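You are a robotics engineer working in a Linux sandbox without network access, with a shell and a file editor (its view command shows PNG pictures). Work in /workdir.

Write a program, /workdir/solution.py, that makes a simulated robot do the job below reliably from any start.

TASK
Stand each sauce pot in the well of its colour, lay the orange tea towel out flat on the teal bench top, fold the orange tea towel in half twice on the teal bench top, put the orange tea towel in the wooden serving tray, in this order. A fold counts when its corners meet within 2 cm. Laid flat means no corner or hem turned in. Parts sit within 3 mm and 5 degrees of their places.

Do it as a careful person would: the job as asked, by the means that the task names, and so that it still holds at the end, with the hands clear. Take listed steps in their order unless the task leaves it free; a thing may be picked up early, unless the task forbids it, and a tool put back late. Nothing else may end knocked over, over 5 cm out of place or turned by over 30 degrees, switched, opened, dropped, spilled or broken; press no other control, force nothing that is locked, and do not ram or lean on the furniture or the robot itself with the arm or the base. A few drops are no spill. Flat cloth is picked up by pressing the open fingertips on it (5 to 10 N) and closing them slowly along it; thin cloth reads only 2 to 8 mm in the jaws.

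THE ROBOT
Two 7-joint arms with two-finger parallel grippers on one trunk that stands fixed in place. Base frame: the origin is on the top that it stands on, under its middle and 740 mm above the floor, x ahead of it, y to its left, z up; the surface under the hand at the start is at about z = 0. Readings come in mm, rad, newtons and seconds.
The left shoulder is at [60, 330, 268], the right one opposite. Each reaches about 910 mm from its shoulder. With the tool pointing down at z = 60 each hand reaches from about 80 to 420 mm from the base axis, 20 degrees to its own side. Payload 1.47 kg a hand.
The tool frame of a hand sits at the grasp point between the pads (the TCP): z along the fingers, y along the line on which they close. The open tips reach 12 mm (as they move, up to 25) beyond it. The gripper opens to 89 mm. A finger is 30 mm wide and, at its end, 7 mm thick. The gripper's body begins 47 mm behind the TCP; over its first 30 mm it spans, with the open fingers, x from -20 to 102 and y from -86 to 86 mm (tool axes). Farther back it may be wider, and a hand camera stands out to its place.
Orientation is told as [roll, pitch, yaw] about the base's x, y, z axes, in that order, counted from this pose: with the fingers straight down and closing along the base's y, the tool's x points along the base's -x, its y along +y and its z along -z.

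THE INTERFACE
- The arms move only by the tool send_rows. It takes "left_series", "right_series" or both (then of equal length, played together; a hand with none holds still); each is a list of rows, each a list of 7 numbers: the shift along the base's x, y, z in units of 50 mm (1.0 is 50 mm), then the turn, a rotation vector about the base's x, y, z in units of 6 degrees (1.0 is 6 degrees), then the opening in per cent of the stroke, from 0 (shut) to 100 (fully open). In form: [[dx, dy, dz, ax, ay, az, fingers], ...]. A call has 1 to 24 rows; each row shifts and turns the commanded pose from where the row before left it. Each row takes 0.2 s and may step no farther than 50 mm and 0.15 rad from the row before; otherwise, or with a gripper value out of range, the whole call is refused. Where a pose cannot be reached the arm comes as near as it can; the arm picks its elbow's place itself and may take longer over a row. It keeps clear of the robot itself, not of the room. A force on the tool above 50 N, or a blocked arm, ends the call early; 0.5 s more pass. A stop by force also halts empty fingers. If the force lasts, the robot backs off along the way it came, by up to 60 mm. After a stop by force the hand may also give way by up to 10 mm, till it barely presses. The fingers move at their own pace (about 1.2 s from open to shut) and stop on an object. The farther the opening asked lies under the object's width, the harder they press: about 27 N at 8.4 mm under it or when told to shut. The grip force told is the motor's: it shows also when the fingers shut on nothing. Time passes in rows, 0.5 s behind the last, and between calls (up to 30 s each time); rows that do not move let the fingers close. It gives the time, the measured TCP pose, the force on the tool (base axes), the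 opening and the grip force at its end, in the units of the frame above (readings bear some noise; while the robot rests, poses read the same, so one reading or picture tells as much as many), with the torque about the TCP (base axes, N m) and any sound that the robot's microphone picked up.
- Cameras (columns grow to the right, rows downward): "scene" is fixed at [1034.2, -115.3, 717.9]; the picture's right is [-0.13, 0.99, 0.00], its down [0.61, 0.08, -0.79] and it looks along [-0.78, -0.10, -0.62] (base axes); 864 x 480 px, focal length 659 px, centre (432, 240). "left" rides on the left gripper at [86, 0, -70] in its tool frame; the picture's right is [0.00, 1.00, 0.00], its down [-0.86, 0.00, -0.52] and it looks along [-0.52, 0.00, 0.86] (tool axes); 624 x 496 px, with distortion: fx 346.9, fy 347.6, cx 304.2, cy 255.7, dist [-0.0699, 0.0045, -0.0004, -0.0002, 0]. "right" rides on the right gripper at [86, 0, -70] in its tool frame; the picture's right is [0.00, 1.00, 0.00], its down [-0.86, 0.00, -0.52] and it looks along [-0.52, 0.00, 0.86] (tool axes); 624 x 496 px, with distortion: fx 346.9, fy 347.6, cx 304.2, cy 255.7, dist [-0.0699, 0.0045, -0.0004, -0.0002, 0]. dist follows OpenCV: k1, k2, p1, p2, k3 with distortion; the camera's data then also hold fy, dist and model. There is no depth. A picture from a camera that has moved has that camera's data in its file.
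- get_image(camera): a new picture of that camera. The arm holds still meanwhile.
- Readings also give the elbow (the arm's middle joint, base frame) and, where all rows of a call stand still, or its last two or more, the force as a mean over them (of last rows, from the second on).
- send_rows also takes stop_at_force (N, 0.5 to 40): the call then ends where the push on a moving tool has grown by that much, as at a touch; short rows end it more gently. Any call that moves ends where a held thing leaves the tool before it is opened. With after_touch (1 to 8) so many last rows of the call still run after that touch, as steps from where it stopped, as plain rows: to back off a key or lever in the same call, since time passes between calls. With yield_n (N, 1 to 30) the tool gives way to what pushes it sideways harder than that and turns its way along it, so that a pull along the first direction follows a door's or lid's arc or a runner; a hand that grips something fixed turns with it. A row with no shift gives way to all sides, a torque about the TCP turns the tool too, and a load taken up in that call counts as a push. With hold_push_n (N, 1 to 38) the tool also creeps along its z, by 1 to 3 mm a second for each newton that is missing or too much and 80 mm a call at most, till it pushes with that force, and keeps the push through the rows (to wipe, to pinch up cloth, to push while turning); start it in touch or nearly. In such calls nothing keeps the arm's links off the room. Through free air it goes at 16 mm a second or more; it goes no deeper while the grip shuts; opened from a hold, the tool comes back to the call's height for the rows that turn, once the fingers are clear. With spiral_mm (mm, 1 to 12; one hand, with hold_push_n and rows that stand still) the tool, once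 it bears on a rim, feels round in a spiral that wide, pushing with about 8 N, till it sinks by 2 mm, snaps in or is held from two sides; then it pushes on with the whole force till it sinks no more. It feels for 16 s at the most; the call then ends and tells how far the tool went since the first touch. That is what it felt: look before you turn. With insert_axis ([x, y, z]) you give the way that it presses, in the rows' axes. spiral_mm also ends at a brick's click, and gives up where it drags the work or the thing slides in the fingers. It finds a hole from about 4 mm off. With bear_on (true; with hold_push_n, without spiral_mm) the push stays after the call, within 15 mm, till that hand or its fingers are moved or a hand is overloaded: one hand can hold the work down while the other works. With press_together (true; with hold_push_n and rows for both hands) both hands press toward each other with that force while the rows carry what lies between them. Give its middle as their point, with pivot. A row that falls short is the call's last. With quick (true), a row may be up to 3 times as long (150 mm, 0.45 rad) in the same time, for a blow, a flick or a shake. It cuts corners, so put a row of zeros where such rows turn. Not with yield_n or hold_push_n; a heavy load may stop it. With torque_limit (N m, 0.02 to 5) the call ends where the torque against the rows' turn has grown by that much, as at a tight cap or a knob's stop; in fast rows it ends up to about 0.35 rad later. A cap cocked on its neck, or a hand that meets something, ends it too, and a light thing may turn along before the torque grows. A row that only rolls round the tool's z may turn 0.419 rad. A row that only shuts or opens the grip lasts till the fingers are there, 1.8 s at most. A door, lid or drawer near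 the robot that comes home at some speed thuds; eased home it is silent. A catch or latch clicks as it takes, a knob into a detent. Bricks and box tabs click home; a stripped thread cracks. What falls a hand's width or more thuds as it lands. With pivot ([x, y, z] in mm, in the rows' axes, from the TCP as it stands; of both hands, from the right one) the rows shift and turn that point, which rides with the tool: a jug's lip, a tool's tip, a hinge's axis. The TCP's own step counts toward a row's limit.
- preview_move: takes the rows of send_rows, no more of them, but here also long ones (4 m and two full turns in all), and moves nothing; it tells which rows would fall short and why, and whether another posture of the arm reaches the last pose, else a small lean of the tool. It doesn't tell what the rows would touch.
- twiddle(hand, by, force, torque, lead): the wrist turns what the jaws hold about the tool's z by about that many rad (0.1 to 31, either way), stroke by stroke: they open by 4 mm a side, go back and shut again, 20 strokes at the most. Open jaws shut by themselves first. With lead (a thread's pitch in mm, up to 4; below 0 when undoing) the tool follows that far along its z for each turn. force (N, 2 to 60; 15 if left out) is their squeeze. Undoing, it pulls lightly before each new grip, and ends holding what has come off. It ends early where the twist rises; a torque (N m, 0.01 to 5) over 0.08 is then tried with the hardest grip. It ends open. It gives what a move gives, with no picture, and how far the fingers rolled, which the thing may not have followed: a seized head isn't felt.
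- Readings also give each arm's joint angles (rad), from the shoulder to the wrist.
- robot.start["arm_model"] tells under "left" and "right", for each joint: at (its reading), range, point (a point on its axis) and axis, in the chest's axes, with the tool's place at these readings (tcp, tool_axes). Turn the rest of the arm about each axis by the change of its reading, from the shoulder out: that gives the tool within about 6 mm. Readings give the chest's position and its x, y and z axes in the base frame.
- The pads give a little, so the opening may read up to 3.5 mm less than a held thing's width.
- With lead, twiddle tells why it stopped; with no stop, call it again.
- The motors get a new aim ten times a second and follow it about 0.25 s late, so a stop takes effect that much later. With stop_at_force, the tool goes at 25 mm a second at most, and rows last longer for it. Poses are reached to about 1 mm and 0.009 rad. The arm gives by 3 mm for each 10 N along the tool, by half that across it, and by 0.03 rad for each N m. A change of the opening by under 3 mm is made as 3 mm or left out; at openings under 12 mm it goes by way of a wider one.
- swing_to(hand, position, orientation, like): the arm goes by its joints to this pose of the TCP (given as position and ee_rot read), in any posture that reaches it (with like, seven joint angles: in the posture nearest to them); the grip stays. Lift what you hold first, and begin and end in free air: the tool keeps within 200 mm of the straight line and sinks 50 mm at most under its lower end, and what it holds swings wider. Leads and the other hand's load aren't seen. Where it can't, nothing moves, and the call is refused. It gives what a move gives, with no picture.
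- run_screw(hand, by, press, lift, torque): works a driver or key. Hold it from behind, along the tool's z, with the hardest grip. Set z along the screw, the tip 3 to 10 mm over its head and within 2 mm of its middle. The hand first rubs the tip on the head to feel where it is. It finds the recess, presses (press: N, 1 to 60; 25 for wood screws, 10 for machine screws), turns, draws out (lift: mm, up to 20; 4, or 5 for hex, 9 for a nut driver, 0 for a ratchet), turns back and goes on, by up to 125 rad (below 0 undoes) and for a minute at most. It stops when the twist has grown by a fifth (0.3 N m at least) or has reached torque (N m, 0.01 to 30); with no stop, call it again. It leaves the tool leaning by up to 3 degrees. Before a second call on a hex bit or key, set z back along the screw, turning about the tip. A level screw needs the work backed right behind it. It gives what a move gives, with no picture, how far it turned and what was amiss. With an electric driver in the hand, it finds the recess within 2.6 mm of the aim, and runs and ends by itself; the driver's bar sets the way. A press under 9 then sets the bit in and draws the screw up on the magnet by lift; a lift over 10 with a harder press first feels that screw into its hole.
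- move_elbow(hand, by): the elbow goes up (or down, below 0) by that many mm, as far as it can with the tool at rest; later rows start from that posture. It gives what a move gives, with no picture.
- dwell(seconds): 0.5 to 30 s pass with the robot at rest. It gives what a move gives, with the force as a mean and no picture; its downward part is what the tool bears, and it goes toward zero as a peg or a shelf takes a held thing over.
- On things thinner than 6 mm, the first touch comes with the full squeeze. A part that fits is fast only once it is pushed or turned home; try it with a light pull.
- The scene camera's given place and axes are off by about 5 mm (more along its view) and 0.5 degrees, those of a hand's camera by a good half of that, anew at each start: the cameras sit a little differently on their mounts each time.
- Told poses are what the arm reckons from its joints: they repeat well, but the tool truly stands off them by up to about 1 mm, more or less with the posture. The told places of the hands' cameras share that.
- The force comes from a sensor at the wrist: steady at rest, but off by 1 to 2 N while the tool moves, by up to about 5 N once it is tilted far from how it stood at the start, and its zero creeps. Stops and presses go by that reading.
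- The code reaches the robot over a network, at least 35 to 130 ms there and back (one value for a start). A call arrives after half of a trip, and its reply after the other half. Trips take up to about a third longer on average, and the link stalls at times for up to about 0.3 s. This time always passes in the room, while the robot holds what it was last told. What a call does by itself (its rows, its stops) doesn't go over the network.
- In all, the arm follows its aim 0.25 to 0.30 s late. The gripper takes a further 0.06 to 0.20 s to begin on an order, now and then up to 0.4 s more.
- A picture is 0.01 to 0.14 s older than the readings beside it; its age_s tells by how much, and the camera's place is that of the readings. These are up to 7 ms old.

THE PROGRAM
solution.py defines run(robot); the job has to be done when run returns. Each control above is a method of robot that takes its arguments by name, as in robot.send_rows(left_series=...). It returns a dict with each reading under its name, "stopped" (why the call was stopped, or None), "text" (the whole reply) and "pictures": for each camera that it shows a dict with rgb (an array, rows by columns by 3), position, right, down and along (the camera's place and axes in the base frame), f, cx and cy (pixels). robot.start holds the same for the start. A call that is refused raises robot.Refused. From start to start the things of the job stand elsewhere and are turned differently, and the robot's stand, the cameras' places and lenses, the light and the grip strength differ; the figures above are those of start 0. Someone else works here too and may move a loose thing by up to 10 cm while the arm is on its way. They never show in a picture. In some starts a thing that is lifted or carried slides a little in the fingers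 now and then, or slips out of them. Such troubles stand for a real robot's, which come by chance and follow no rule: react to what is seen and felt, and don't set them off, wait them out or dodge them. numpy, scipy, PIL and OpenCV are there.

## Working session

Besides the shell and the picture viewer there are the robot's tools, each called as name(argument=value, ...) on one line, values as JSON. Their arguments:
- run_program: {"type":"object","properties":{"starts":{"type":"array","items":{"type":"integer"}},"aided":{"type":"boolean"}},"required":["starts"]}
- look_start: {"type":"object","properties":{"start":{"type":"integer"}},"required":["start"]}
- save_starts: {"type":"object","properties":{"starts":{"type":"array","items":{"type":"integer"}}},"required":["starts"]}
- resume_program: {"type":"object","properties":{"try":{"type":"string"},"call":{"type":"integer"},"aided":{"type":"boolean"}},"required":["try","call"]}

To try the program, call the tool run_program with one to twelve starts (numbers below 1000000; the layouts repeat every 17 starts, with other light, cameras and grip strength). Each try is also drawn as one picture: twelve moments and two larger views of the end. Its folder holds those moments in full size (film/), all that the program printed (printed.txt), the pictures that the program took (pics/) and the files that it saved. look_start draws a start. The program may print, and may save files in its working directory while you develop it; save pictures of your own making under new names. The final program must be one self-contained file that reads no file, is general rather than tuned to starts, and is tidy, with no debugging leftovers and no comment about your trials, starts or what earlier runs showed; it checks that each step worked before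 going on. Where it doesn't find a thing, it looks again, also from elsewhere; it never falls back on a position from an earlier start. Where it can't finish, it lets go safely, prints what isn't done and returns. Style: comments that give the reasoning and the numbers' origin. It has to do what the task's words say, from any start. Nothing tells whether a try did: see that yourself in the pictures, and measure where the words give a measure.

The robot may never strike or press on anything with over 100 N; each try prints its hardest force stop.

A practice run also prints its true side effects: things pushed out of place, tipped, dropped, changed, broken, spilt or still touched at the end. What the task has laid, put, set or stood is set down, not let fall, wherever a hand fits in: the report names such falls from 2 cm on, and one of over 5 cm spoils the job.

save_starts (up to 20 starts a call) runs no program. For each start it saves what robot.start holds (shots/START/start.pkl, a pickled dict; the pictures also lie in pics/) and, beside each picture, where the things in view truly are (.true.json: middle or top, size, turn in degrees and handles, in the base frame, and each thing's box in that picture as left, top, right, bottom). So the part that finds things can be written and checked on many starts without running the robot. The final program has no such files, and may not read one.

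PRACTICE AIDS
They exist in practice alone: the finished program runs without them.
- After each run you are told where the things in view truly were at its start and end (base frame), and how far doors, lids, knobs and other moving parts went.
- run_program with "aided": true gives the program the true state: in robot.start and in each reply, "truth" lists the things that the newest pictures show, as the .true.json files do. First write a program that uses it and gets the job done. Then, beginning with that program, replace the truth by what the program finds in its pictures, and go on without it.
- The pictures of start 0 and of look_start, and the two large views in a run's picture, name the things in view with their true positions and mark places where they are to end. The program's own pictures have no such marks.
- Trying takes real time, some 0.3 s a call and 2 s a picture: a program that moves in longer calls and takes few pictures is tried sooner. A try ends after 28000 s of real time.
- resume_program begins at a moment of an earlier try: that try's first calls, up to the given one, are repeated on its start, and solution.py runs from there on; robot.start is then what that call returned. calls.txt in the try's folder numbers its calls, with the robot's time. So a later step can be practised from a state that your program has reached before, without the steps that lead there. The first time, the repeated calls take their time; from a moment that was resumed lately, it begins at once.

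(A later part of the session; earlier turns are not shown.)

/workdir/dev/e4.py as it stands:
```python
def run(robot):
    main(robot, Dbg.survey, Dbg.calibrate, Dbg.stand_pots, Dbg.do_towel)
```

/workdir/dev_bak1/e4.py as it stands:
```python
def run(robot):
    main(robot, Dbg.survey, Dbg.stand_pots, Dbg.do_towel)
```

View /workdir/v/a.png

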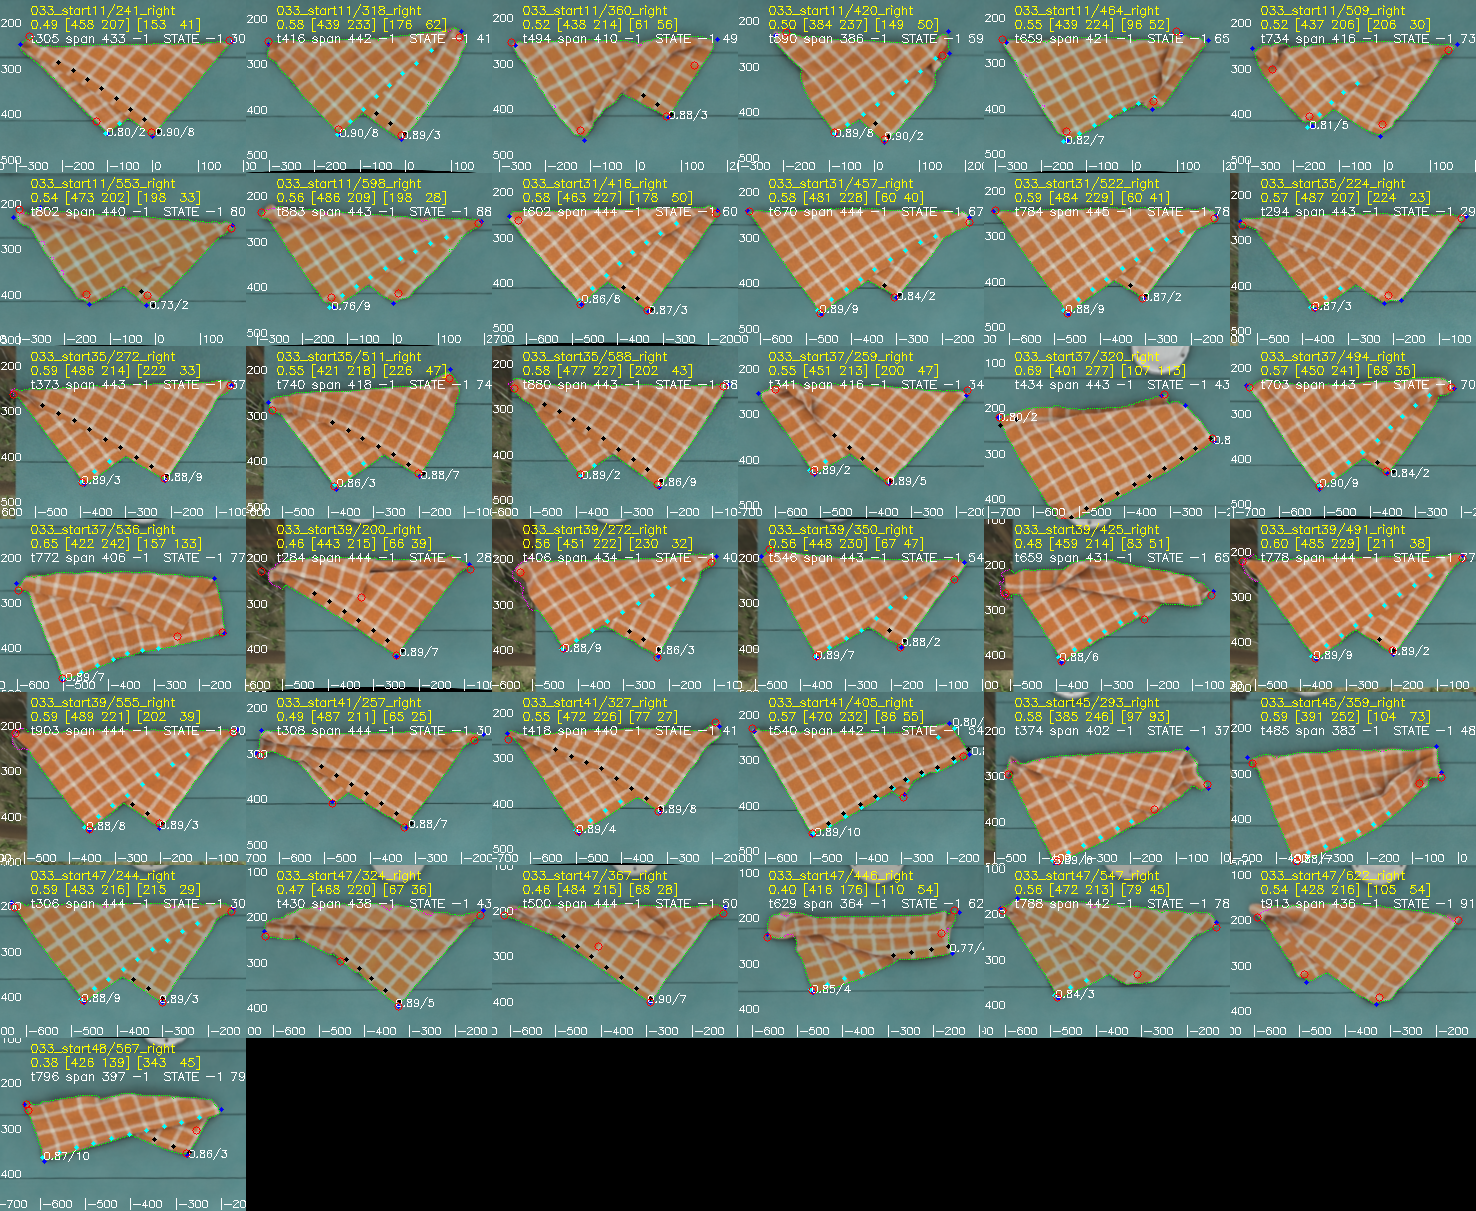

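```bash
cd /workdir; wc dev/p*.py dev/dbg.py dev/e4.py; cat dev/p4_towel.py
```

```text
   358   1998  16187 dev/p0_core.py
   264   1656  13092 dev/p1_see.py
   208   1426  11585 dev/p1t_see.py
   228   1580  12148 dev/p2_room.py
   513   3097  26326 dev/p3_pots.py
   716   5226  40404 dev/p4_towel.py
    16     74   1057 dev/pl.py
    22    144   1556 dev/pv.py
    63    403   3192 dev/dbg.py
     2      7     89 dev/e4.py
  2390  15611 125636 total


# ------------------------------------------------------------ handling cloth

AHEAD = np.array([1.0, 0.0])
PINCH_GAP = 40.0
# A pinch leaves a lasting kink in an edge that it takes along. So a hem is pinched a
# whole gap inside, and three finger half-widths from its end.
HEM_IN, END_IN = 40.0, 45.0


def dip_of(pose, way):
    """The angle by which the finger that is ahead along `way` stands lower than the other."""
    return pose.lean[1] * (-1 if way @ direction(pose.yaw + 90) > 0 else 1)


def dipped(pose, place, gap, way, dip):
    """The hand turned to that dip, with its lower fingertip at the height of `place`."""
    pose = Pose(place, pose.yaw, (pose.lean[0], dip_of(Pose(place, pose.yaw, (0, dip)), way)))
    return pose.moved((gap / 2 + 7) * abs(np.sin(np.radians(dip))) * UP - tip_length(gap) * pose.axes[:, 2])


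class ClothHands(PotJob):
    """Pinching, lifting and laying. The lead hand is the one on the towel's side of
    the bench, the aid is the other. Places are those of the fingertips."""

    def choose_sides(self):
        if not self.heap:
            self.survey()
        if not self.heap:
            raise GiveUp("the towel was not found")
        self.lead = "right" if self.heap[0][1] < self.tray.middle[1] else "left"
        self.aid = other(self.lead)
        self.side = np.array([0.0, np.sign(self.shoulder[self.lead][1])])
        self.yaw = heading(-self.side)   # both hands close across the towel's length
        self.last_seen, self.heap = np.array(self.heap[0][:2]), []   # no longer a thing to keep off
        self.middle = self.work_area()

    def tips(self, hand):
        pose = self.pose(hand)
        return pose.p + tip_length(self.opening(hand)) * pose.axes[:, 2]

    def tips_allowed(self, hand, place):
        """The robot keeps a hand 190 mm from the other arm's shoulder, and off its own foot."""
        return (dist(place[:2], self.shoulder[other(hand)][:2]) > (200 if place[2] > 130 else 188)
                and dist(place[:2], self.shoulder[hand][:2]) > 135)

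    def tips_at(self, hand, place, yaw, gap=0.0):
        """The pose with the fingertips there that leans least, from or toward the shoulder."""
        if not self.tips_allowed(hand, place):
            return None
        outward = direction(self.bearing(hand, place))
        best, least = None, np.inf
        for lean in sorted(range(-44, 57, 4), key=abs):
            if abs(lean) >= least:
                break
            pose = Pose.leaning(np.zeros(3), yaw, lean * outward)
            pose = pose.to(place - tip_length(gap) * pose.axes[:, 2])
            # Two hands on one cloth cannot stop to swivel, so the elbow needs room to drift.
            cost = abs(lean) + max(0.0, REAR_PLANNED + 70 - self.rear(hand, pose)) / 2
            if cost < least and self.in_reach(hand, pose):
                best, least = pose, cost
        return best

    def pinch_pose(self, hand, place, yaw, gap=PINCH_GAP):
        """The hand just over the cloth, in reach also 65 mm higher. It may lean a little,
        but only about the line on which it closes, so that both tips press alike."""
        for lean in (0, -7, 7, -14, 14, -21, 21) if self.tips_allowed(hand, at(place, 0)) else ():
            pose = Pose(np.zeros(3), yaw, (lean, 0))
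            pose = pose.to(at(place, 10) - tip_length(gap) * pose.axes[:, 2])
            if self.in_reach(hand, pose) and self.in_reach(hand, pose.moved(65 * UP)) and self.clearance(pose, gap) > 3:
                return pose
        return None

    def either_way(self, hand, place, yaw, gap=PINCH_GAP):
        """The same for a pinch on its own, where a half turn of the hand makes no difference."""
        poses = filter(None, (self.pinch_pose(hand, place, yaw + turn, gap) for turn in (0, 180)))
        return min(poses, key=lambda p: abs(p.lean[0]), default=None)

    def work_area(self):
        """The middle of the best place for the flat towel: inside the bench, clear of
        the tray and the arms' feet, and in easy reach of both hands."""
        def cramp(middle):
            flat = rectangle(middle, 0, np.array([SHORT, LONG]))
            start = middle + 160 * AHEAD
            swept = np.concatenate([np.linspace(p - LONG / 2 * self.side, p + LONG / 2 * self.side, 9)
                                    for p in np.linspace(start, middle - SHORT / 2 * AHEAD, 5)])
            margins = (depth_in(self.bench, flat).min() + 20, self.room_at(at(swept, 5)),
                       depth_in(self.bench, start) + 25, depth_in(self.bench, middle + 260 * self.side) + 20)
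            return sum(max(0.0, 55 - m) ** 2 for m in margins) / 40

        def strain(middle):
            points = [at(middle + x * AHEAD, z) for x, z in ((180, 260), (-130, 5), (-145, 260), (140, 5))]
            goals = [(hand, point + at(s * self.side, 0)) for point in points
                     for hand, s in ((self.aid, -170), (self.lead, 155), (self.lead, 250))]
            goals += [(hand, at(middle + s * self.side + x * AHEAD, z)) for x in (-110, 110) for z in (5, 70)
                      for hand, s in ((self.aid, -160), (self.lead, 160))]
            goals += [(self.lead, at(middle + x * AHEAD, 5)) for x in (-70, 70)]
            poses = [self.tips_at(hand, place, self.yaw) for hand, place in goals]
            return sum(60 if p is None else np.linalg.norm(p.lean) / (4 if p.p[2] < 150 else 8) for p in poses)

        places = [p for p in self.bench_places(15.0) if p[0] > 280 and -30 < p @ self.side < 520
                  and depth_in(self.bench, p) > SHORT / 2]
        costs = np.array([cramp(p) for p in places])
        best, least = None, np.inf
        for k in np.argsort(costs):
            if costs[k] >= least:
                break
            total = costs[k] + strain(places[k])
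            best, least = (places[k], total) if total < least else (best, least)
        if best is None:
            raise GiveUp("no room was found to spread the towel")
        LOG("area", 1, best, least, cramp(best))
        return best

    def tip_poses(self, paths):
        """Poses that take the fingertips through way points, given for each hand as
        (place, yaw); None if one of them is out of reach."""
        here = {h: np.r_[self.tips(h), self.pose(h).yaw] for h in paths}
        poses = {h: [] for h in paths}
        for goals in zip(*paths.values()):
            there = {h: np.r_[p, self.unwound(h, Pose(p, yaw)).yaw] for h, (p, yaw) in zip(paths, goals)}
            # The lean that keeps a pose in reach changes along the way.
            count = int(max(dist(here[h], there[h]) for h in paths) / 70) + 1
            for h in paths:
                poses[h] += [self.tips_at(h, x[:3], x[3], self.gap[h]) for x in np.linspace(here[h], there[h], count + 1)[1:]]
            here = there
        return poses if all(map(all, poses.values())) else None

    def go(self, paths, step=48.0, **options):
        """Moves the fingertips through such way points; tells whether they got there. An
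        elbow is not swivelled while the cloth may be taut between the hands."""
        poses = self.tip_poses(paths)
        if poses is None:
            LOG("   UNREACHABLE", [(h, [p for p, _ in path]) for h, path in paths.items()])
            return False
        for hand in poses:
            if not self.has_cloth(other(hand)):
                self.prepare(hand, poses[hand])
        return not self.move(poses, step, **options) and all(self.off(h, poses[h][-1]) < 15 for h in poses)

    def haul(self, paths, step=48.0):
        """The same with cloth in the hands; tells also whether they still have it."""
        return self.go(paths, step) and all(map(self.has_cloth, paths))

    def shifted(self, hands, *steps):
        """Way points for these hands alike, from (shift along the bench, height) pairs."""
        return {h: [(at(self.tips(h)[:2] + shift, z), self.pose(h).yaw) for shift, z in steps] for h in hands}

    def lift(self, hands, z, step=30.0):
        return self.go({h: [(at(self.tips(h), max(z, self.tips(h)[2])), self.pose(h).yaw)] for h in hands}, step)

    def has_cloth(self, hand):
        return self.gap[hand] == 0 and self.opening(hand) > 1.2   # one layer reads 2.5 mm

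    def stand_off(self, hand):
        """Takes an empty hand just out of the towel's space, toward its own side."""
        outward = self.side if hand == self.lead else -self.side
        place = at((420, self.last_seen[1]) + 370 * outward, 230)
        if (self.tips(hand) - place)[:2] @ outward < -20:
            self.gap[hand] = PINCH_GAP
            goal = self.tips_at(hand, place, self.yaw, PINCH_GAP)
            if goal is None or not self.travel(hand, goal):
                self.park(hand)

    def see_from(self, hand, place, distance, yaw=180.0, z=2.0):
        """The towel's outline from above that place; by default with the picture's long
        side along the towel's length."""
        self.gap[hand] = STROKE
        for turn, lean in itertools.product((0, 20, -20, 45, -45), (0, 12, -12, -24, -36)):
            twist = wrap(yaw + turn - self.bearing(hand, place) - 180)
            pose = self.viewpoint(hand, at(place, z), distance, twist, lean)
            if self.in_reach(hand, pose) and self.clearance(pose, STROKE) > 10 and self.travel(hand, pose):
                return self.outline_now(hand, z)
        self.park(hand)
        return None

    def outline_now(self, hand, z=2.0):
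        seen = Outline(self.look(hand), self.bench, self.tray, z)
        LOG("  pic", "#%d" % self.pics, hand, "t", self.now["time"], seen.found and (seen.share, seen.box, seen.spans.min(1), seen.spans.max(1), seen.cuts, seen.free.mean()), TRUE(self, "towel"))
        return seen if seen.found else None

    def see_towel(self, distance=480.0, z=2.0):
        """The whole towel; it is looked for again if it is not, or only partly, in view."""
        seen = None
        for attempt in range(3):
            self.stand_off(self.aid)
            seen = self.see_from(self.lead, self.last_seen, distance + 30 * attempt, z=z)
            if seen is not None:
                moved, self.last_seen = dist(seen.middle, self.last_seen), seen.middle
                if seen.free.mean() > 0.8 and moved < 70 or moved < 25:
                    return seen
            elif attempt < 2:
                self.survey()
                self.choose_sides()
        if seen is None:
            raise GiveUp("the towel was not found")
        return seen

    def come_down(self, poses, gap, seen=None):
        """Takes the hands to these poses from above. Just before, a look tells whether
        the towel still lies as it was `seen`, since someone may have moved it."""
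        self.gap.update(dict.fromkeys(poses, gap))
        if not all(pose and self.travel(h, pose.moved(65 * UP)) for h, pose in poses.items()):
            LOG("   no come_down", [(h, p and p.p) for h, p in poses.items()])
            return False
        if seen is not None and not seen.still_fits(self.look(list(poses)[-1])):
            LOG("   MOVED")
            return False
        return not self.move(poses, 20.0)

    def rub(self, hands, push, way, *steps):
        """Presses the tips down with that force, which takes a second, and keeps it through
        the steps. Each is (run along `way`, gap, dip, count of rows)."""
        series = {}
        for hand in hands:
            here = self.pose(hand)
            states = [np.array([0.0, self.gap[hand], dip_of(here, way)])] * 6
            for run, gap, dip, count in steps:
                states += list(np.linspace(states[-1], (states[-1][0] + run, gap, dip), count + 1)[1:])
            poses = [dipped(here, at(run * way, 0), gap, way, dip) for run, gap, dip in states]
            series[hand] = [row(a, b, state[1]) for a, b, state in zip(poses, poses[1:], states[1:])]
            self.gap[hand] = states[-1][1]
        return not self.send(series, hold_push_n=push)

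    def close_on(self, hands, way=AHEAD, steps=((0.0, 0.0, 0.0, 4),), least=1.2, push=7.0):
        """Presses the open tips on the cloth with 7 N and closes them slowly along it. Tells
        whether each hand then reads at least that much cloth; if not, all let go."""
        self.rub(hands, push, way, *steps)
        LOG("  pinch", [(h, self.tips(h), self.pose(h).yaw, self.opening(h)) for h in hands], self.now["time"])
        caught = all(self.opening(h) > least for h in hands)
        if not caught:
            self.release(hands)
        return caught

    def pinch(self, poses, seen=None):
        return self.come_down(poses, PINCH_GAP, seen) and self.close_on(poses)

    def release(self, hands, slide=(0.0, 0.0), gap=44.0):
        """Opens the fingers, strokes the pinched ridge out along `slide`, and lifts."""
        if any(self.gap[h] == 0 for h in hands):
            self.grip(dict.fromkeys(hands, gap))
        if np.any(slide):
            any(self.go(self.shifted(hands, (part * slide, 7)), 16.0) for part in (1.0, 0.5))
        if not self.lift(hands, 85.0, 40.0):
            self.move({h: self.pose(h).moved(-50 * self.pose(h).axes[:, 2]) for h in hands}, 40.0)

    def drop_all(self):
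        """Lowers whatever cloth the hands hold, if they can in the work area, and lets go."""
        held = [h for h in HANDS if self.gap[h] == 0]
        if not held:
            return
        if any(self.has_cloth(h) and self.tips(h)[2] > 45 for h in held):
            shift = at(self.middle - np.mean([self.tips(h)[:2] for h in held], axis=0), 0)
            self.go({h: [(self.tips(h) + shift, self.pose(h).yaw)] for h in held})
        low = [h for h in held if self.has_cloth(h) and self.tips(h)[2] > 20]
        if low and self.room_at(np.array([at(self.tips(h), 18) for h in low])) > 25:
            self.go(self.shifted(low, (0.0, 18)), 30.0)
        self.release(held, gap=60.0)


# ------------------------------------------------------ laying the towel flat

def flaws(seen):
    """What the towel lacks to lie flat, in mm: of its length, its width and each corner.
    Flat cloth measures up to 11 mm under its size, and its corners up to 7 mm rounded;
    the least that a hem or a corner turns in is about 15 mm."""
    return np.r_[(LONG, SHORT) - seen.spans.min(axis=1) - 12, seen.cuts - 9].clip(0)


class Flatten(ClothHands):
    """Lifted near both ends of a long hem, the towel hangs flat and can be laid flat. In
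    a heap these corners are not to be seen, so gravity finds them: the end that trails
    last is a corner, the end that trails last from a corner is the opposite one, and when
    the towel is laid from these two the other two stick out."""
< truncated lines 288-467 >
...a) for s in ((-120, 120) if long_side else (0,))]
        spots = [seen.points[seen.nearest(p)] - 22 * outward for p in lines]
        hand = self.lead if outward @ self.side > 0 else self.aid
        poses = self.hands_at(spots, 12.0) if long_side else {hand: self.either_way(hand, spots[0], heading(outward) + 90, 12.0)}
        runs = [run for run in np.arange(min(lacking + 50, 100), 19.0, -10.0)
                if self.room_at(at(np.linspace(a, b, 9) + run * outward, 5)) > 5]
        LOG("TIDY drag", long_side, outward, lacking, runs[:1], self.now["time"])
        if not (runs and all(poses.values()) and min(depth_in(self.bench, p + 45 * outward) for p in spots) > 0
                and self.come_down(poses, 12.0, seen)):
            return False
        self.drag(poses, outward, runs[0], 12.0)
        return True

    def stroke_corner(self, seen, k):
        """Strokes a corner that is turned over on top back out, and presses its kink flat."""
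        before, corner, after = seen.frame[[k - 1, k, (k + 1) % 4]]
        outward = unit(unit(corner - before) + unit(corner - after))
        edge = seen.points[seen.nearest(corner)]
        reach = seen.cuts[k] + 18
        hand = self.lead if (corner - seen.middle) @ self.side > 0 else self.aid
        pose = self.either_way(hand, edge - reach * outward, heading(outward) + 90, 12.0)
        LOG("TIDY corner", hand, edge, seen.cuts[k], self.now["time"])
        if not self.come_down({hand: pose}, 12.0, seen):
            return False
        self.go(self.shifted([hand], (0.0, 6), (reach * outward, 6)), 9.0)
        self.rub([hand], 5.0, outward, (6.0, 12.0, 0.0, 2))
        self.release([hand])
        return True

    def tidy(self, seen):
        """Works on a small flaw of a towel that lies open; tells whether there was one to try.
        Each remedy is tried once after a lay, a drag across the towel twice."""
        lacking = flaws(seen)
        if seen.share < 0.72 or lacking[1] > 70 or lacking[2:].max() > 45:
            return False
        sides = [(seen.frame[k], seen.frame[(k + 1) % 4]) for k in range(4)]
        remedies = []
        for flaw, pair in ((1, (0, 2)), (0, (1, 3))):
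            # First by a true hem; of two, by the one that led the lay and has the pleat behind it.
            pair = sorted(pair, key=lambda k: (seen.hem_share(*sides[k], STRIPE_IN[1 - flaw]) < 0.5,
                                               -sum(self.lays[-1:]) * (sides[k][0] + sides[k][1])[0]))
            remedies += [(self.drag_out, *sides[k], lacking[flaw]) for k in pair * (1 + flaw) if lacking[flaw]]
        for k in np.nonzero(lacking[2:])[0]:
            remedies += [(self.stroke_corner, k), (self.drag_out, *sides[2 if k < 2 else 0], lacking[2 + k])]
        tried = list(self.tidied)
        for remedy, *details in remedies:
            # A side or a corner is known again by the direction in which it lies.
            place = np.mean(details[:2], axis=0) if remedy == self.drag_out else seen.frame[details[0]]
            name = int(np.round(heading((place - seen.box[0]) / (SHORT, LONG)) / 45)) % 8
            if name in tried:
                tried.remove(name)
                continue
            self.tidied.append(name)
            if remedy(seen, *details):
                return True
        return False

    def flatten(self, seen):
        """One step toward a flat towel. Where lays from a hem lead nowhere, it starts afresh."""
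        trailed, self.trailed = self.trailed, False
        if self.tidy(seen):
            return
        hem = len(self.lays) < (6 if seen.share > 0.8 else 3) and self.long_hem(seen)
        LOG("FLATTEN", "hem" if hem else "trailed" if trailed else "heap", self.now["time"])
        if hem:
            # A corner that stroking did not mend is turned under; on the other face it is on top.
            lacking = flaws(seen)
            if self.pinch(hem[0], seen):
                self.lay_by_hem(hem[1], turn_over=lacking[:2].max() < 8 and lacking[2:].any())
            else:
                self.lays.append(hem[1])
        else:
            self.lays = []
            if self.take_end(self.lead, seen, self.best_end(seen, -self.side * trailed)) and self.trail():
                self.by_opposite_corners()


# ------------------------------------------------- folding and putting it away

def edge_dip(gap, drop):
    """The roll that keeps one fingertip so much lower than the other, up to 10 degrees."""
    return min(10.0, np.degrees(np.arcsin(min(1.0, drop / (gap + 7)))))


def is_folded(seen, times):
    """Whether the outline is that of the towel folded so many times. Where two corners
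    miss each other by 20 mm, a side grows by half of that, or an end by all of it."""
    if times == 0:
        return not flaws(seen).any()
    size = np.array([LONG / times, SHORT / 2])
    return (np.all(seen.spans.max(axis=1) < size + (14, 12)) and np.all(seen.spans.min(axis=1) > size - 28)
            and seen.cuts.max() < 22)


class TowelJob(Flatten):
    """Folds the flat towel and puts it in the tray."""

    def fold_lengthwise(self, seen):
        """Pinched at both ends of its middle line and lifted, the two halves hang side by
        side, and they stay so when the towel is laid down with a drag."""
        middle, yaw, size = seen.box
        along = direction(yaw) * np.sign(direction(yaw) @ self.side)
        poses = {}
        for hand, sign in ((self.aid, -1), (self.lead, 1)):
            rim = seen.points[(seen.points - middle) @ along * sign > size[0] / 2 - 60]
            across = (rim - middle) @ left_of(along)
            spot = middle + sign * (size[0] / 2 - 18) * along + (across.min() + across.max()) / 2 * left_of(along)
            poses[hand] = self.pinch_pose(hand, spot, heading(-along))
        if not self.pinch(poses, seen):
            return
        # The cloth hangs 125 mm. It is turned square to the bench on the way up.
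        half = dist(*(self.tips(h)[:2] for h in HANDS)) / 2 * self.side
        crease = self.last_seen = self.middle - 67 * AHEAD

        def both(*steps):
            return {h: [(at(crease + back * AHEAD + sign * half, z), self.yaw) for back, z in steps]
                    for h, sign in ((self.aid, -1), (self.lead, 1))}

        if (self.lift(HANDS, 165.0, 25.0) and self.haul(both((170, 165)), 25.0)
                and self.haul(both((150, 125), (0, 7)), 16.0)):
            self.release(HANDS, -45 * AHEAD, 32.0)
            self.last_seen = self.middle

    def edge_pose(self, hand, edge, inward, turn, gap, drop):
        """The hand astride the middle of an end, its outer finger 6 mm beside the cloth and
        `drop` lower than the inner one, so that it gets down to the lowest layer."""
        spot = edge + (gap / 2 - 6) * inward
        pose = self.pinch_pose(hand, spot, heading(inward) + turn, gap)
        return pose and dipped(pose, at(spot, 8), gap, -inward, edge_dip(gap, drop))

    def pinch_edge(self, hand, pose, inward, gap, drop, least, seen):
        """The hand slides as it closes, so that the inner finger stands still and the
        outer one sweeps up all layers."""
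        gaps = np.linspace(gap, 0, round(gap / 7.5) + 1)[1:]
        steps = [(-gap / 2 / len(gaps), g, edge_dip(g, drop), 1) for g in gaps]
        return self.come_down({hand: pose}, gap, seen) and self.close_on([hand], -inward, steps, least)

    def fold_across(self, seen):
        """Takes the lead's end of the strip over to the other end, on a flat arc. The 34 mm
        curled up in the fingers spring open when they let go, and the end then comes to
        lie 54 mm past where they were. Two layers read 7 mm, one alone under 4."""
        middle, yaw, size = seen.box
        way = -direction(yaw) * np.sign(direction(yaw) @ self.side)
        edge, far = (middle + sign * seen.spans[0].mean() / 2 * way for sign in (-1, 1))
        start, end = edge + 34 * way, far - 54 * way
        radius = dist(start, end) / 2
        arc = [at(start + radius * (1 - x) * way, 16 + 0.75 * radius * z) for x, z in direction(np.arange(20.0, 181.0, 20.0))]
        plans = []
        for hand, turn in itertools.product(HANDS, (90, -90)):
            take = self.edge_pose(hand, edge, way, turn, PINCH_GAP, 1.5)
            poses = [take and self.tips_at(hand, p, take.yaw) for p in arc]
            if all(poses):
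                plans.append((sum(np.linalg.norm(p.lean) + abs(self.twist(hand, p)) / 20 for p in poses), hand, take))
        if not plans:
            raise GiveUp("no hand reaches both ends of the towel to fold it")
        _, hand, take = min(plans, key=lambda p: p[0])
        self.stand_off(other(hand))
        if (self.pinch_edge(hand, take, way, PINCH_GAP, 1.5, 4.8, seen)
                and self.haul({hand: [(p, take.yaw) for p in arc]}, 25.0)):
            self.release([hand])
            DEBUG_LOOK(self)
            self.last_seen = far - LONG / 4 * way
            self.smooth(hand, far, way, take.yaw)

    def smooth(self, hand, end, way, yaw, z=0.0):
        """Unrolls an end that has stayed curled. The hand opens as it moves toward it, so that
        one finger pins the cloth while the other, a little higher, strokes to the end."""
        spot = end - 92 * way
        pose = self.pinch_pose(hand, spot, yaw, STROKE - 3)
        if pose and self.come_down({hand: dipped(pose, at(spot, z + 12), 0.0, way, -1.0)}, 0.0):
            self.rub([hand], 6.0, way, (43.0, 86.0, -1.0, 10))
            self.release([hand])

    def put_in_tray(self, seen):
        """Held by the middle of its open end, the folded towel hangs 150 mm with all four layers
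        in the fingers, which then read 11 mm. It is laid along the tray, which is 30 mm longer
        than it. Tells whether it was lifted."""
        middle, yaw, size = seen.box
        inward = direction(yaw) * np.sign(direction(yaw) @ self.side)
        edge, gap = middle - size[0] / 2 * inward, 56.0
        # As it lands, its free end drifts by 6 degrees toward the first crease, which faces the robot.
        askew = 6.0 * np.sign(left_of(inward) @ AHEAD)
        up = [at(edge + run * inward, z) for run, z in ((95, 90), (180, 215), (180, 255))]
        plans = []
        for hand, sign, turn in itertools.product(HANDS, (-1, 1), (90, -90)):
            way = sign * direction(self.tray.yaw)
            take, yaw = self.edge_pose(hand, edge, inward, turn, gap, 4.0), heading(-way) + turn + askew
            end = self.tray.middle + 53 * way
            down = [at(end - run * direction(heading(way) + askew), FLOOR_Z + z) for run, z in ((151, 250), (151, 168), (164, 154), (0, 16))]
            poses = [take and self.tips_at(hand, p, y) for path, y in ((up, take and take.yaw), (down, yaw)) for p in path]
            if all(poses) and self.clearance(poses[-1].moved(25 * UP), gap) > 0:
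                leans = [np.linalg.norm(p.lean) for p in [take] + poses]
                swing = abs(self.twist(hand, poses[3]) - self.twist(hand, take))
                plans.append((2 * (leans[0] + leans[-1]) + np.mean(leans) + 8 * (sign > 0) + swing / 20, hand, take, yaw, down))
        if not plans:
            raise GiveUp("no hand reaches both the towel and the tray")
        _, hand, take, yaw, down = min(plans, key=lambda p: p[0])
        LOG("TRAY", hand, edge, take.yaw, yaw, down[-1], _, self.now["time"])
        self.park(other(hand))
        if not self.pinch_edge(hand, take, inward, gap, 4.0, 8.0, seen):
            return False
        if self.haul({hand: [(p, take.yaw) for p in up]}, 25.0):
            DEBUG_LOOK(self)
            self.load[hand] = np.array(list(itertools.product((-75, 75), (0,), (60, 130, 200))), float)
            over = self.travel(hand, self.tips_at(hand, down[0], yaw), 30.0)
            self.load[hand] = np.zeros((0, 3))
            if over and self.haul({hand: [(p, yaw) for p in down[1:]]}, 14.0):
                self.release([hand], gap=gap)
        return True

    def see_tray(self):
        """The towel's outline in the tray, or None if it is not there."""
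        hand = self.nearer_hand(self.tray.middle)
        view = self.look_at(hand, at(self.tray.middle, FLOOR_Z), 340.0)
        seen = view and Outline(view, self.tray.box, None, FLOOR_Z + 8)
        LOG("  pic", "#%d" % self.pics, hand, "t", self.now["time"], seen and seen.found and (seen.share, seen.box, seen.spans.min(1), seen.spans.max(1), seen.cuts, depth_in(self.tray.box, seen.points).min()), TRUE(self, "towel"))
        return seen if seen and seen.found and seen.share > 0.04 else None

    def take_from_tray(self, seen):
        """Lifts a towel that did not land well back onto the bench."""
        spot = min(seen.cells, key=lambda p: dist(p, self.tray.middle))
        for hand in (self.lead, self.aid):
            low = self.tips_at(hand, at(spot, FLOOR_Z + 6), self.bearing(hand, spot) + 180, PINCH_GAP)
            self.gap[hand] = PINCH_GAP
            self.park(other(hand))
            if low and self.travel(hand, low.moved(90 * UP)):
                self.move({hand: low}, 6.0, stop_at_force=6.0)
                if self.close_on([hand]):
                    self.last_seen = self.middle - 80 * self.side
                    self.lift([hand], 420.0)
                    goal = self.tips_at(hand, at(self.last_seen, 420), self.bearing(hand, self.last_seen) + 180)
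                    if goal and self.travel(hand, goal):
                        self.go(self.shifted([hand], (0.0, 60)), 30.0)
                        self.go(self.shifted([hand], (0.0, 20)), 10.0, stop_at_force=6.0)
                        self.release([hand], gap=60.0)
                return

    def do_towel(self):
        """Each round looks at the towel and does what its state calls for. `folds` is the
        number of folds last seen done, -1 while the towel has not been seen flat."""
        self.choose_sides()
        folds = -1
        for _ in range(90):
            seen = self.see_towel(*[(480.0, 2.0), (460.0, 5.0), (330.0, 8.0), (330.0, 8.0)][folds + 1])
            folds = next((n for n in (folds + 1, folds) if 0 <= n <= 2 and is_folded(seen, n)), -1)
            LOG("STATE", folds, self.now["time"])
            if folds < 2:
                (self.flatten, self.fold_lengthwise, self.fold_across)[folds + 1](seen)
            else:
                self.stand_pots()   # they are looked at once more, and show where the tray is now
                self.heap = []
                if self.put_in_tray(seen):
                    self.drop_all()
                    seen = self.see_tray()
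                    if seen and is_folded(seen, 2):
                        LOG("END", self.now["time"], TRUE(self, "towel"))
                        return
                    if seen:
                        self.take_from_tray(seen)
            self.drop_all()
            DEBUG_LIMIT(self)
        raise GiveUp("the towel is not " + ("laid flat", "folded", "folded twice", "in the tray")[folds + 1])
```

```bash
cd /workdir; sed -n 284,470p dev/p4_towel.py
```

```text
    def tip_pose(self, hand, tip, gap=PINCH_GAP):
        """The hand over a tip, closing as nearly across it as may be; else None."""
        yaw = heading(tip.spot - tip.place)
        if hand == self.aid:
            yaw = self.yaw + np.clip(wrap(yaw + 180 - self.yaw), -50, 50)
        return next(filter(None, (self.either_way(hand, tip.spot, yaw + turn, gap)
                                  for turn in (0, 25, -25, 50, -50, 75, -75))), None)

    def best_end(self, seen, likely):
        """Of the ends that the lead hand can pinch, the way to the one that sticks out most.
        One that shows a corner's stripes counts for more, as does one toward `likely`."""
        def merit(way):
            tip = seen.tip(way)
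            if self.tip_pose(self.lead, tip) is None:
                return -np.inf
            corner = any(dist(hem.marks[0], tip.place) < 18 for hem in seen.hems)
            return (dist(tip.place, seen.middle) + 90 * corner + 30 * tip.plain + 60 * way @ likely
                    + self.chance.uniform(0, 25))

        return max(direction(np.arange(0.0, 360.0, 20.0)), key=merit)

    def take_end(self, hand, seen, way):
        """Pinches the towel across the end that lies farthest along `way`. The height of a
        heap is not known, so the hand looks again from close by, and feels for the cloth.
        If it catches nothing, it tries wider."""
        tip = seen.tip(way)
        low = self.tip_pose(hand, tip)
        self.gap[hand] = PINCH_GAP
        hovers = [low.moved(-height * low.axes[:, 2]) for height in (130, 100, 65)] if low else []
        seen = any(self.in_reach(hand, pose) and self.travel(hand, pose) for pose in hovers) and self.outline_now(hand)
        if not seen:
            return False
        LOG("  end", hand, tip, seen.tip(way, tip.place))
        tip = seen.tip(way, tip.place)
        for gap in (PINCH_GAP, 72.0) if tip.plain or hand == self.lead else ():
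            low, self.gap[hand] = self.tip_pose(hand, tip, gap), gap
            if low is None or not self.travel(hand, low.moved(65 * UP)):
                break
            self.move({hand: low.moved(30 * UP)}, 25.0)
            self.move({hand: low}, 6.0, stop_at_force=6.0)
            if self.close_on([hand], steps=[(0.0, 0.0, 0.0, int(gap / 10))]):
                return True
        return False

    def trail(self):
        """The lead hand lifts the towel clear, over the aid's end of the work area, and
        lays most of it out toward its own side."""
        hand, middle = self.lead, self.middle
        start, turned = middle - 240 * self.side, self.yaw - 60 * self.side[1]
        self.last_seen = start
        self.stand_off(self.aid)
        self.last_seen = middle + 60 * self.side
        via = (self.tips(hand)[:2] + start) / 2
        via[0] = max(via[0], middle[0])
        return (self.lift([hand], 60.0) and self.has_cloth(hand)
                and self.haul({hand: [(at(via, 400), turned), (at(start, 480), turned)]})
                and self.haul({hand: [(at(middle + 195 * self.side, 165), self.yaw)]}, 35.0))

    def spread(self, way, reach, beyond):
        """Lifts the towel with both hands, draws it taut between them and drags it along `way`:
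        1 is away from the robot, -1 toward it. The cloth hangs 220 mm, and its lower hem lands
        tucked under unless it is then dragged on for some 50 mm. The hands stop 42 mm up and
        about `reach` past the middle, with room to go `beyond`. Tells whether both still have it."""
        middle, forward = self.middle, way * AHEAD
        span = dist(*(self.tips(h)[:2] for h in HANDS))
        offset = {self.aid: -np.clip(span / 2, 155, 178)}
        offset[self.lead] = offset[self.aid] + np.clip(span - 20, 215, 330)

        def both(points):
            return {h: [(p + at(offset[h] * self.side, 0), self.yaw) for p in points] for h in HANDS}

        if not (self.lift(HANDS, 50.0, 25.0) and self.haul(both([at(middle, 300)]), 35.0)):
            return False
        # Opposite corners lie 488 mm apart, and each is held some 25 mm in.
        self.go({self.lead: [(at(middle + (offset[self.aid] + 448) * self.side, 300), self.yaw)]}, 10.0, stop_at_force=3.0)
        offset[self.lead] = offset[self.aid] + (self.tips(self.lead) - self.tips(self.aid))[:2] @ self.side - 4
        LOG("  span", offset[self.lead] - offset[self.aid], way, [self.opening(h) for h in HANDS], self.now["time"])
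        self.go(self.shifted([self.lead], (-35 * self.side, 300)))   # slack for the swivels
        self.last_seen, self.tidied = middle, []
        for late, short in sorted(itertools.product(range(-30, 91, 15), range(0, 91, 15)), key=lambda o: abs(o[0]) + 1.1 * o[1]):
            end = middle + (reach + late) * forward
            path = [at(end - (270 - short) * forward, z) for z in (275, 240)] + [at(end, 42)]
            last = at(end + beyond * forward, 5)
            poses = depth_in(self.bench, last) > 32 and self.tip_poses(both(path + [last]))
            if poses:
                for hand in HANDS:
                    self.prepare(hand, poses[hand])
                if self.reaches(self.tip_poses(both(path))):
                    LOG("  lay", late, short)
                    return self.haul(both(path[:1]), 35.0) and self.haul(both(path[1:]), 28.0)
        return False

    def drag(self, hands, way, run, gap):
        """Drags the cloth under the leading fingertips, which press with 4 N, as far of that
        run as the hands can go; meanwhile they open to that gap."""
        def possible(run):
            ends = {h: self.pose(h).moved(at(run * way, 0)) for h in hands}
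            return all(self.tips_allowed(h, p.p) and self.in_reach(h, p) and self.clearance(p, gap) > 5
                       and depth_in(self.bench, self.tips(h)[:2] + (run + gap / 2) * way) > 12 for h, p in ends.items())

        run = next(filter(possible, np.arange(run, 0.0, -5.0)), 0.0)
        LOG("  drag", run)
        self.rub(hands, 4.0, way, (0.3 * run, gap, 7.0, 4), (0.7 * run, gap, 7.0, int(run / 12) + 1))
        self.release(hands)

    def lay_by_hem(self, way, turn_over=False):
        """Lays the towel with the held hem leading. The strip between the fingers and the
        hem hangs in front, so the hands land going backward, which draws it out. They open
        with the front finger on the cloth, which undoes the pinch, and drag on till all is
        taut again. Dragged the other way, the towel lands on its other face, and the strip
        is stroked out."""
        way = -way if turn_over else way
        self.lays.append(way)
        forward = way * AHEAD
        if not (self.spread(way, 80, 30) if turn_over else self.spread(way, 40, 45)):
            return
        lands = {h: self.pinch_pose(h, self.tips(h)[:2] + 45 * forward, self.yaw) for h in HANDS}
        if turn_over or not all(lands.values()):
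            self.go(self.shifted(HANDS, (0.0, 7)), 14.0)
            self.release(HANDS, 45 * forward)
        elif not self.move({h: dipped(lands[h], at(self.tips(h)[:2] - 28 * forward, 8), 0.0, forward, 7.0) for h in HANDS}, 14.0):
            self.drag(HANDS, forward, 80.0, 50.0)

    @staticmethod
    def hem_spots(seen, hem):
        """Where to pinch near both ends of a long hem, or None if it is no whole hem. At its
        far end the cloth may taper, as where it is folded from corner to corner."""
        def point(along, inward):
            return hem.marks[-1] + (along - STRIPE_PITCH * (len(hem.marks) - 1), inward) @ hem.last

        far = [point(u, v) for u in np.arange(LONG - END_IN - 8, 275, -12) for v in (HEM_IN, 34, 28)]
        far = next((p for p in far if seen.depth(p) > 23), None)
        whole = len(hem.marks) >= 5 and seen.depth(point(350, 12)) > -8 and seen.depth(point(435, 0)) < 0
        return [hem.marks[0] + (END_IN, HEM_IN) @ hem.first, far] if whole and far is not None else None

    def hands_at(self, spots, gap=PINCH_GAP):
        """Both hands over two spots, closing square to the line between them."""
        spots = sorted(spots, key=lambda p: -p @ self.side)
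        return {h: self.pinch_pose(h, p, heading(spots[1] - spots[0]), gap) for h, p in zip((self.lead, self.aid), spots)}

    def long_hem(self, seen):
        """The hands' poses at the long hem that shows most of itself, and the direction of its
        lay. Of two flaps that overlap that is the upper one, which lifts off freely. The
        hem that trailed in the last lay is the one that lies best."""
        options = []
        for hem in seen.hems:
            spots = self.hem_spots(seen, hem)
            poses = spots and abs(unit(spots[1] - spots[0])[1]) > 0.35 and self.hands_at(spots)
            way = -int(np.sign(hem.first[1] @ AHEAD))
            LOG("  hem", hem.marks[0], len(hem.marks), hem.score, spots, way, poses and all(poses.values()))
            if poses and all(poses.values()):
                options.append((len(hem.marks) + hem.score - 3 * (self.lays[-1:] == [way]), poses, way))
        return max(options, key=lambda o: o[0])[1:] if options else None

    def by_opposite_corners(self):
        """Takes the trailing end too and lays the towel from both. Where that end lies too near
        to be the opposite corner, the towel is put down; it is then a better one to start from."""
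        seen = self.see_from(self.aid, self.middle - 100 * self.side, 380.0, self.yaw - 45 * self.side[1])
        length = dist(seen.tip(-self.side).place, self.tips(self.lead)[:2]) if seen else 0.0
        LOG("  length", length)
        if length < 300 or not self.take_end(self.aid, seen, -self.side):
            end = max((self.middle + s * self.side for s in range(140, 330, 20)),
                      key=lambda p: min(depth_in(self.bench, p), 70) + p @ self.side / 10)
            self.trailed = self.go({self.lead: [(at(end, 18), self.yaw)]}, 35.0)
        elif self.spread(-1, 70, 30) and self.haul(self.shifted(HANDS, (-25 * AHEAD, 8)), 20.0):
            self.release(HANDS)

    def drag_out(self, seen, a, b, lacking):
        """Drags the towel by the side of its frame from a anticlockwise to b. That draws out
        a pleat, and unrolls what is tucked under at the far side, which stays behind on the bench."""
        outward, long_side = -left_of(unit(b - a)), dist(a, b) > (LONG + SHORT) / 2
        lines = [(a + b) / 2 + s * unit(b - a) for s in ((-120, 120) if long_side else (0,))]
        spots = [seen.points[seen.nearest(p)] - 22 * outward for p in lines]
        hand = self.lead if outward @ self.side > 0 else self.aid
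        poses = self.hands_at(spots, 12.0) if long_side else {hand: self.either_way(hand, spots[0], heading(outward) + 90, 12.0)}
        runs = [run for run in np.arange(min(lacking + 50, 100), 19.0, -10.0)
                if self.room_at(at(np.linspace(a, b, 9) + run * outward, 5)) > 5]
        LOG("TIDY drag", long_side, outward, lacking, runs[:1], self.now["time"])
        if not (runs and all(poses.values()) and min(depth_in(self.bench, p + 45 * outward) for p in spots) > 0
                and self.come_down(poses, 12.0, seen)):
            return False
        self.drag(poses, outward, runs[0], 12.0)
        return True

    def stroke_corner(self, seen, k):
        """Strokes a corner that is turned over on top back out, and presses its kink flat."""
        before, corner, after = seen.frame[[k - 1, k, (k + 1) % 4]]
```

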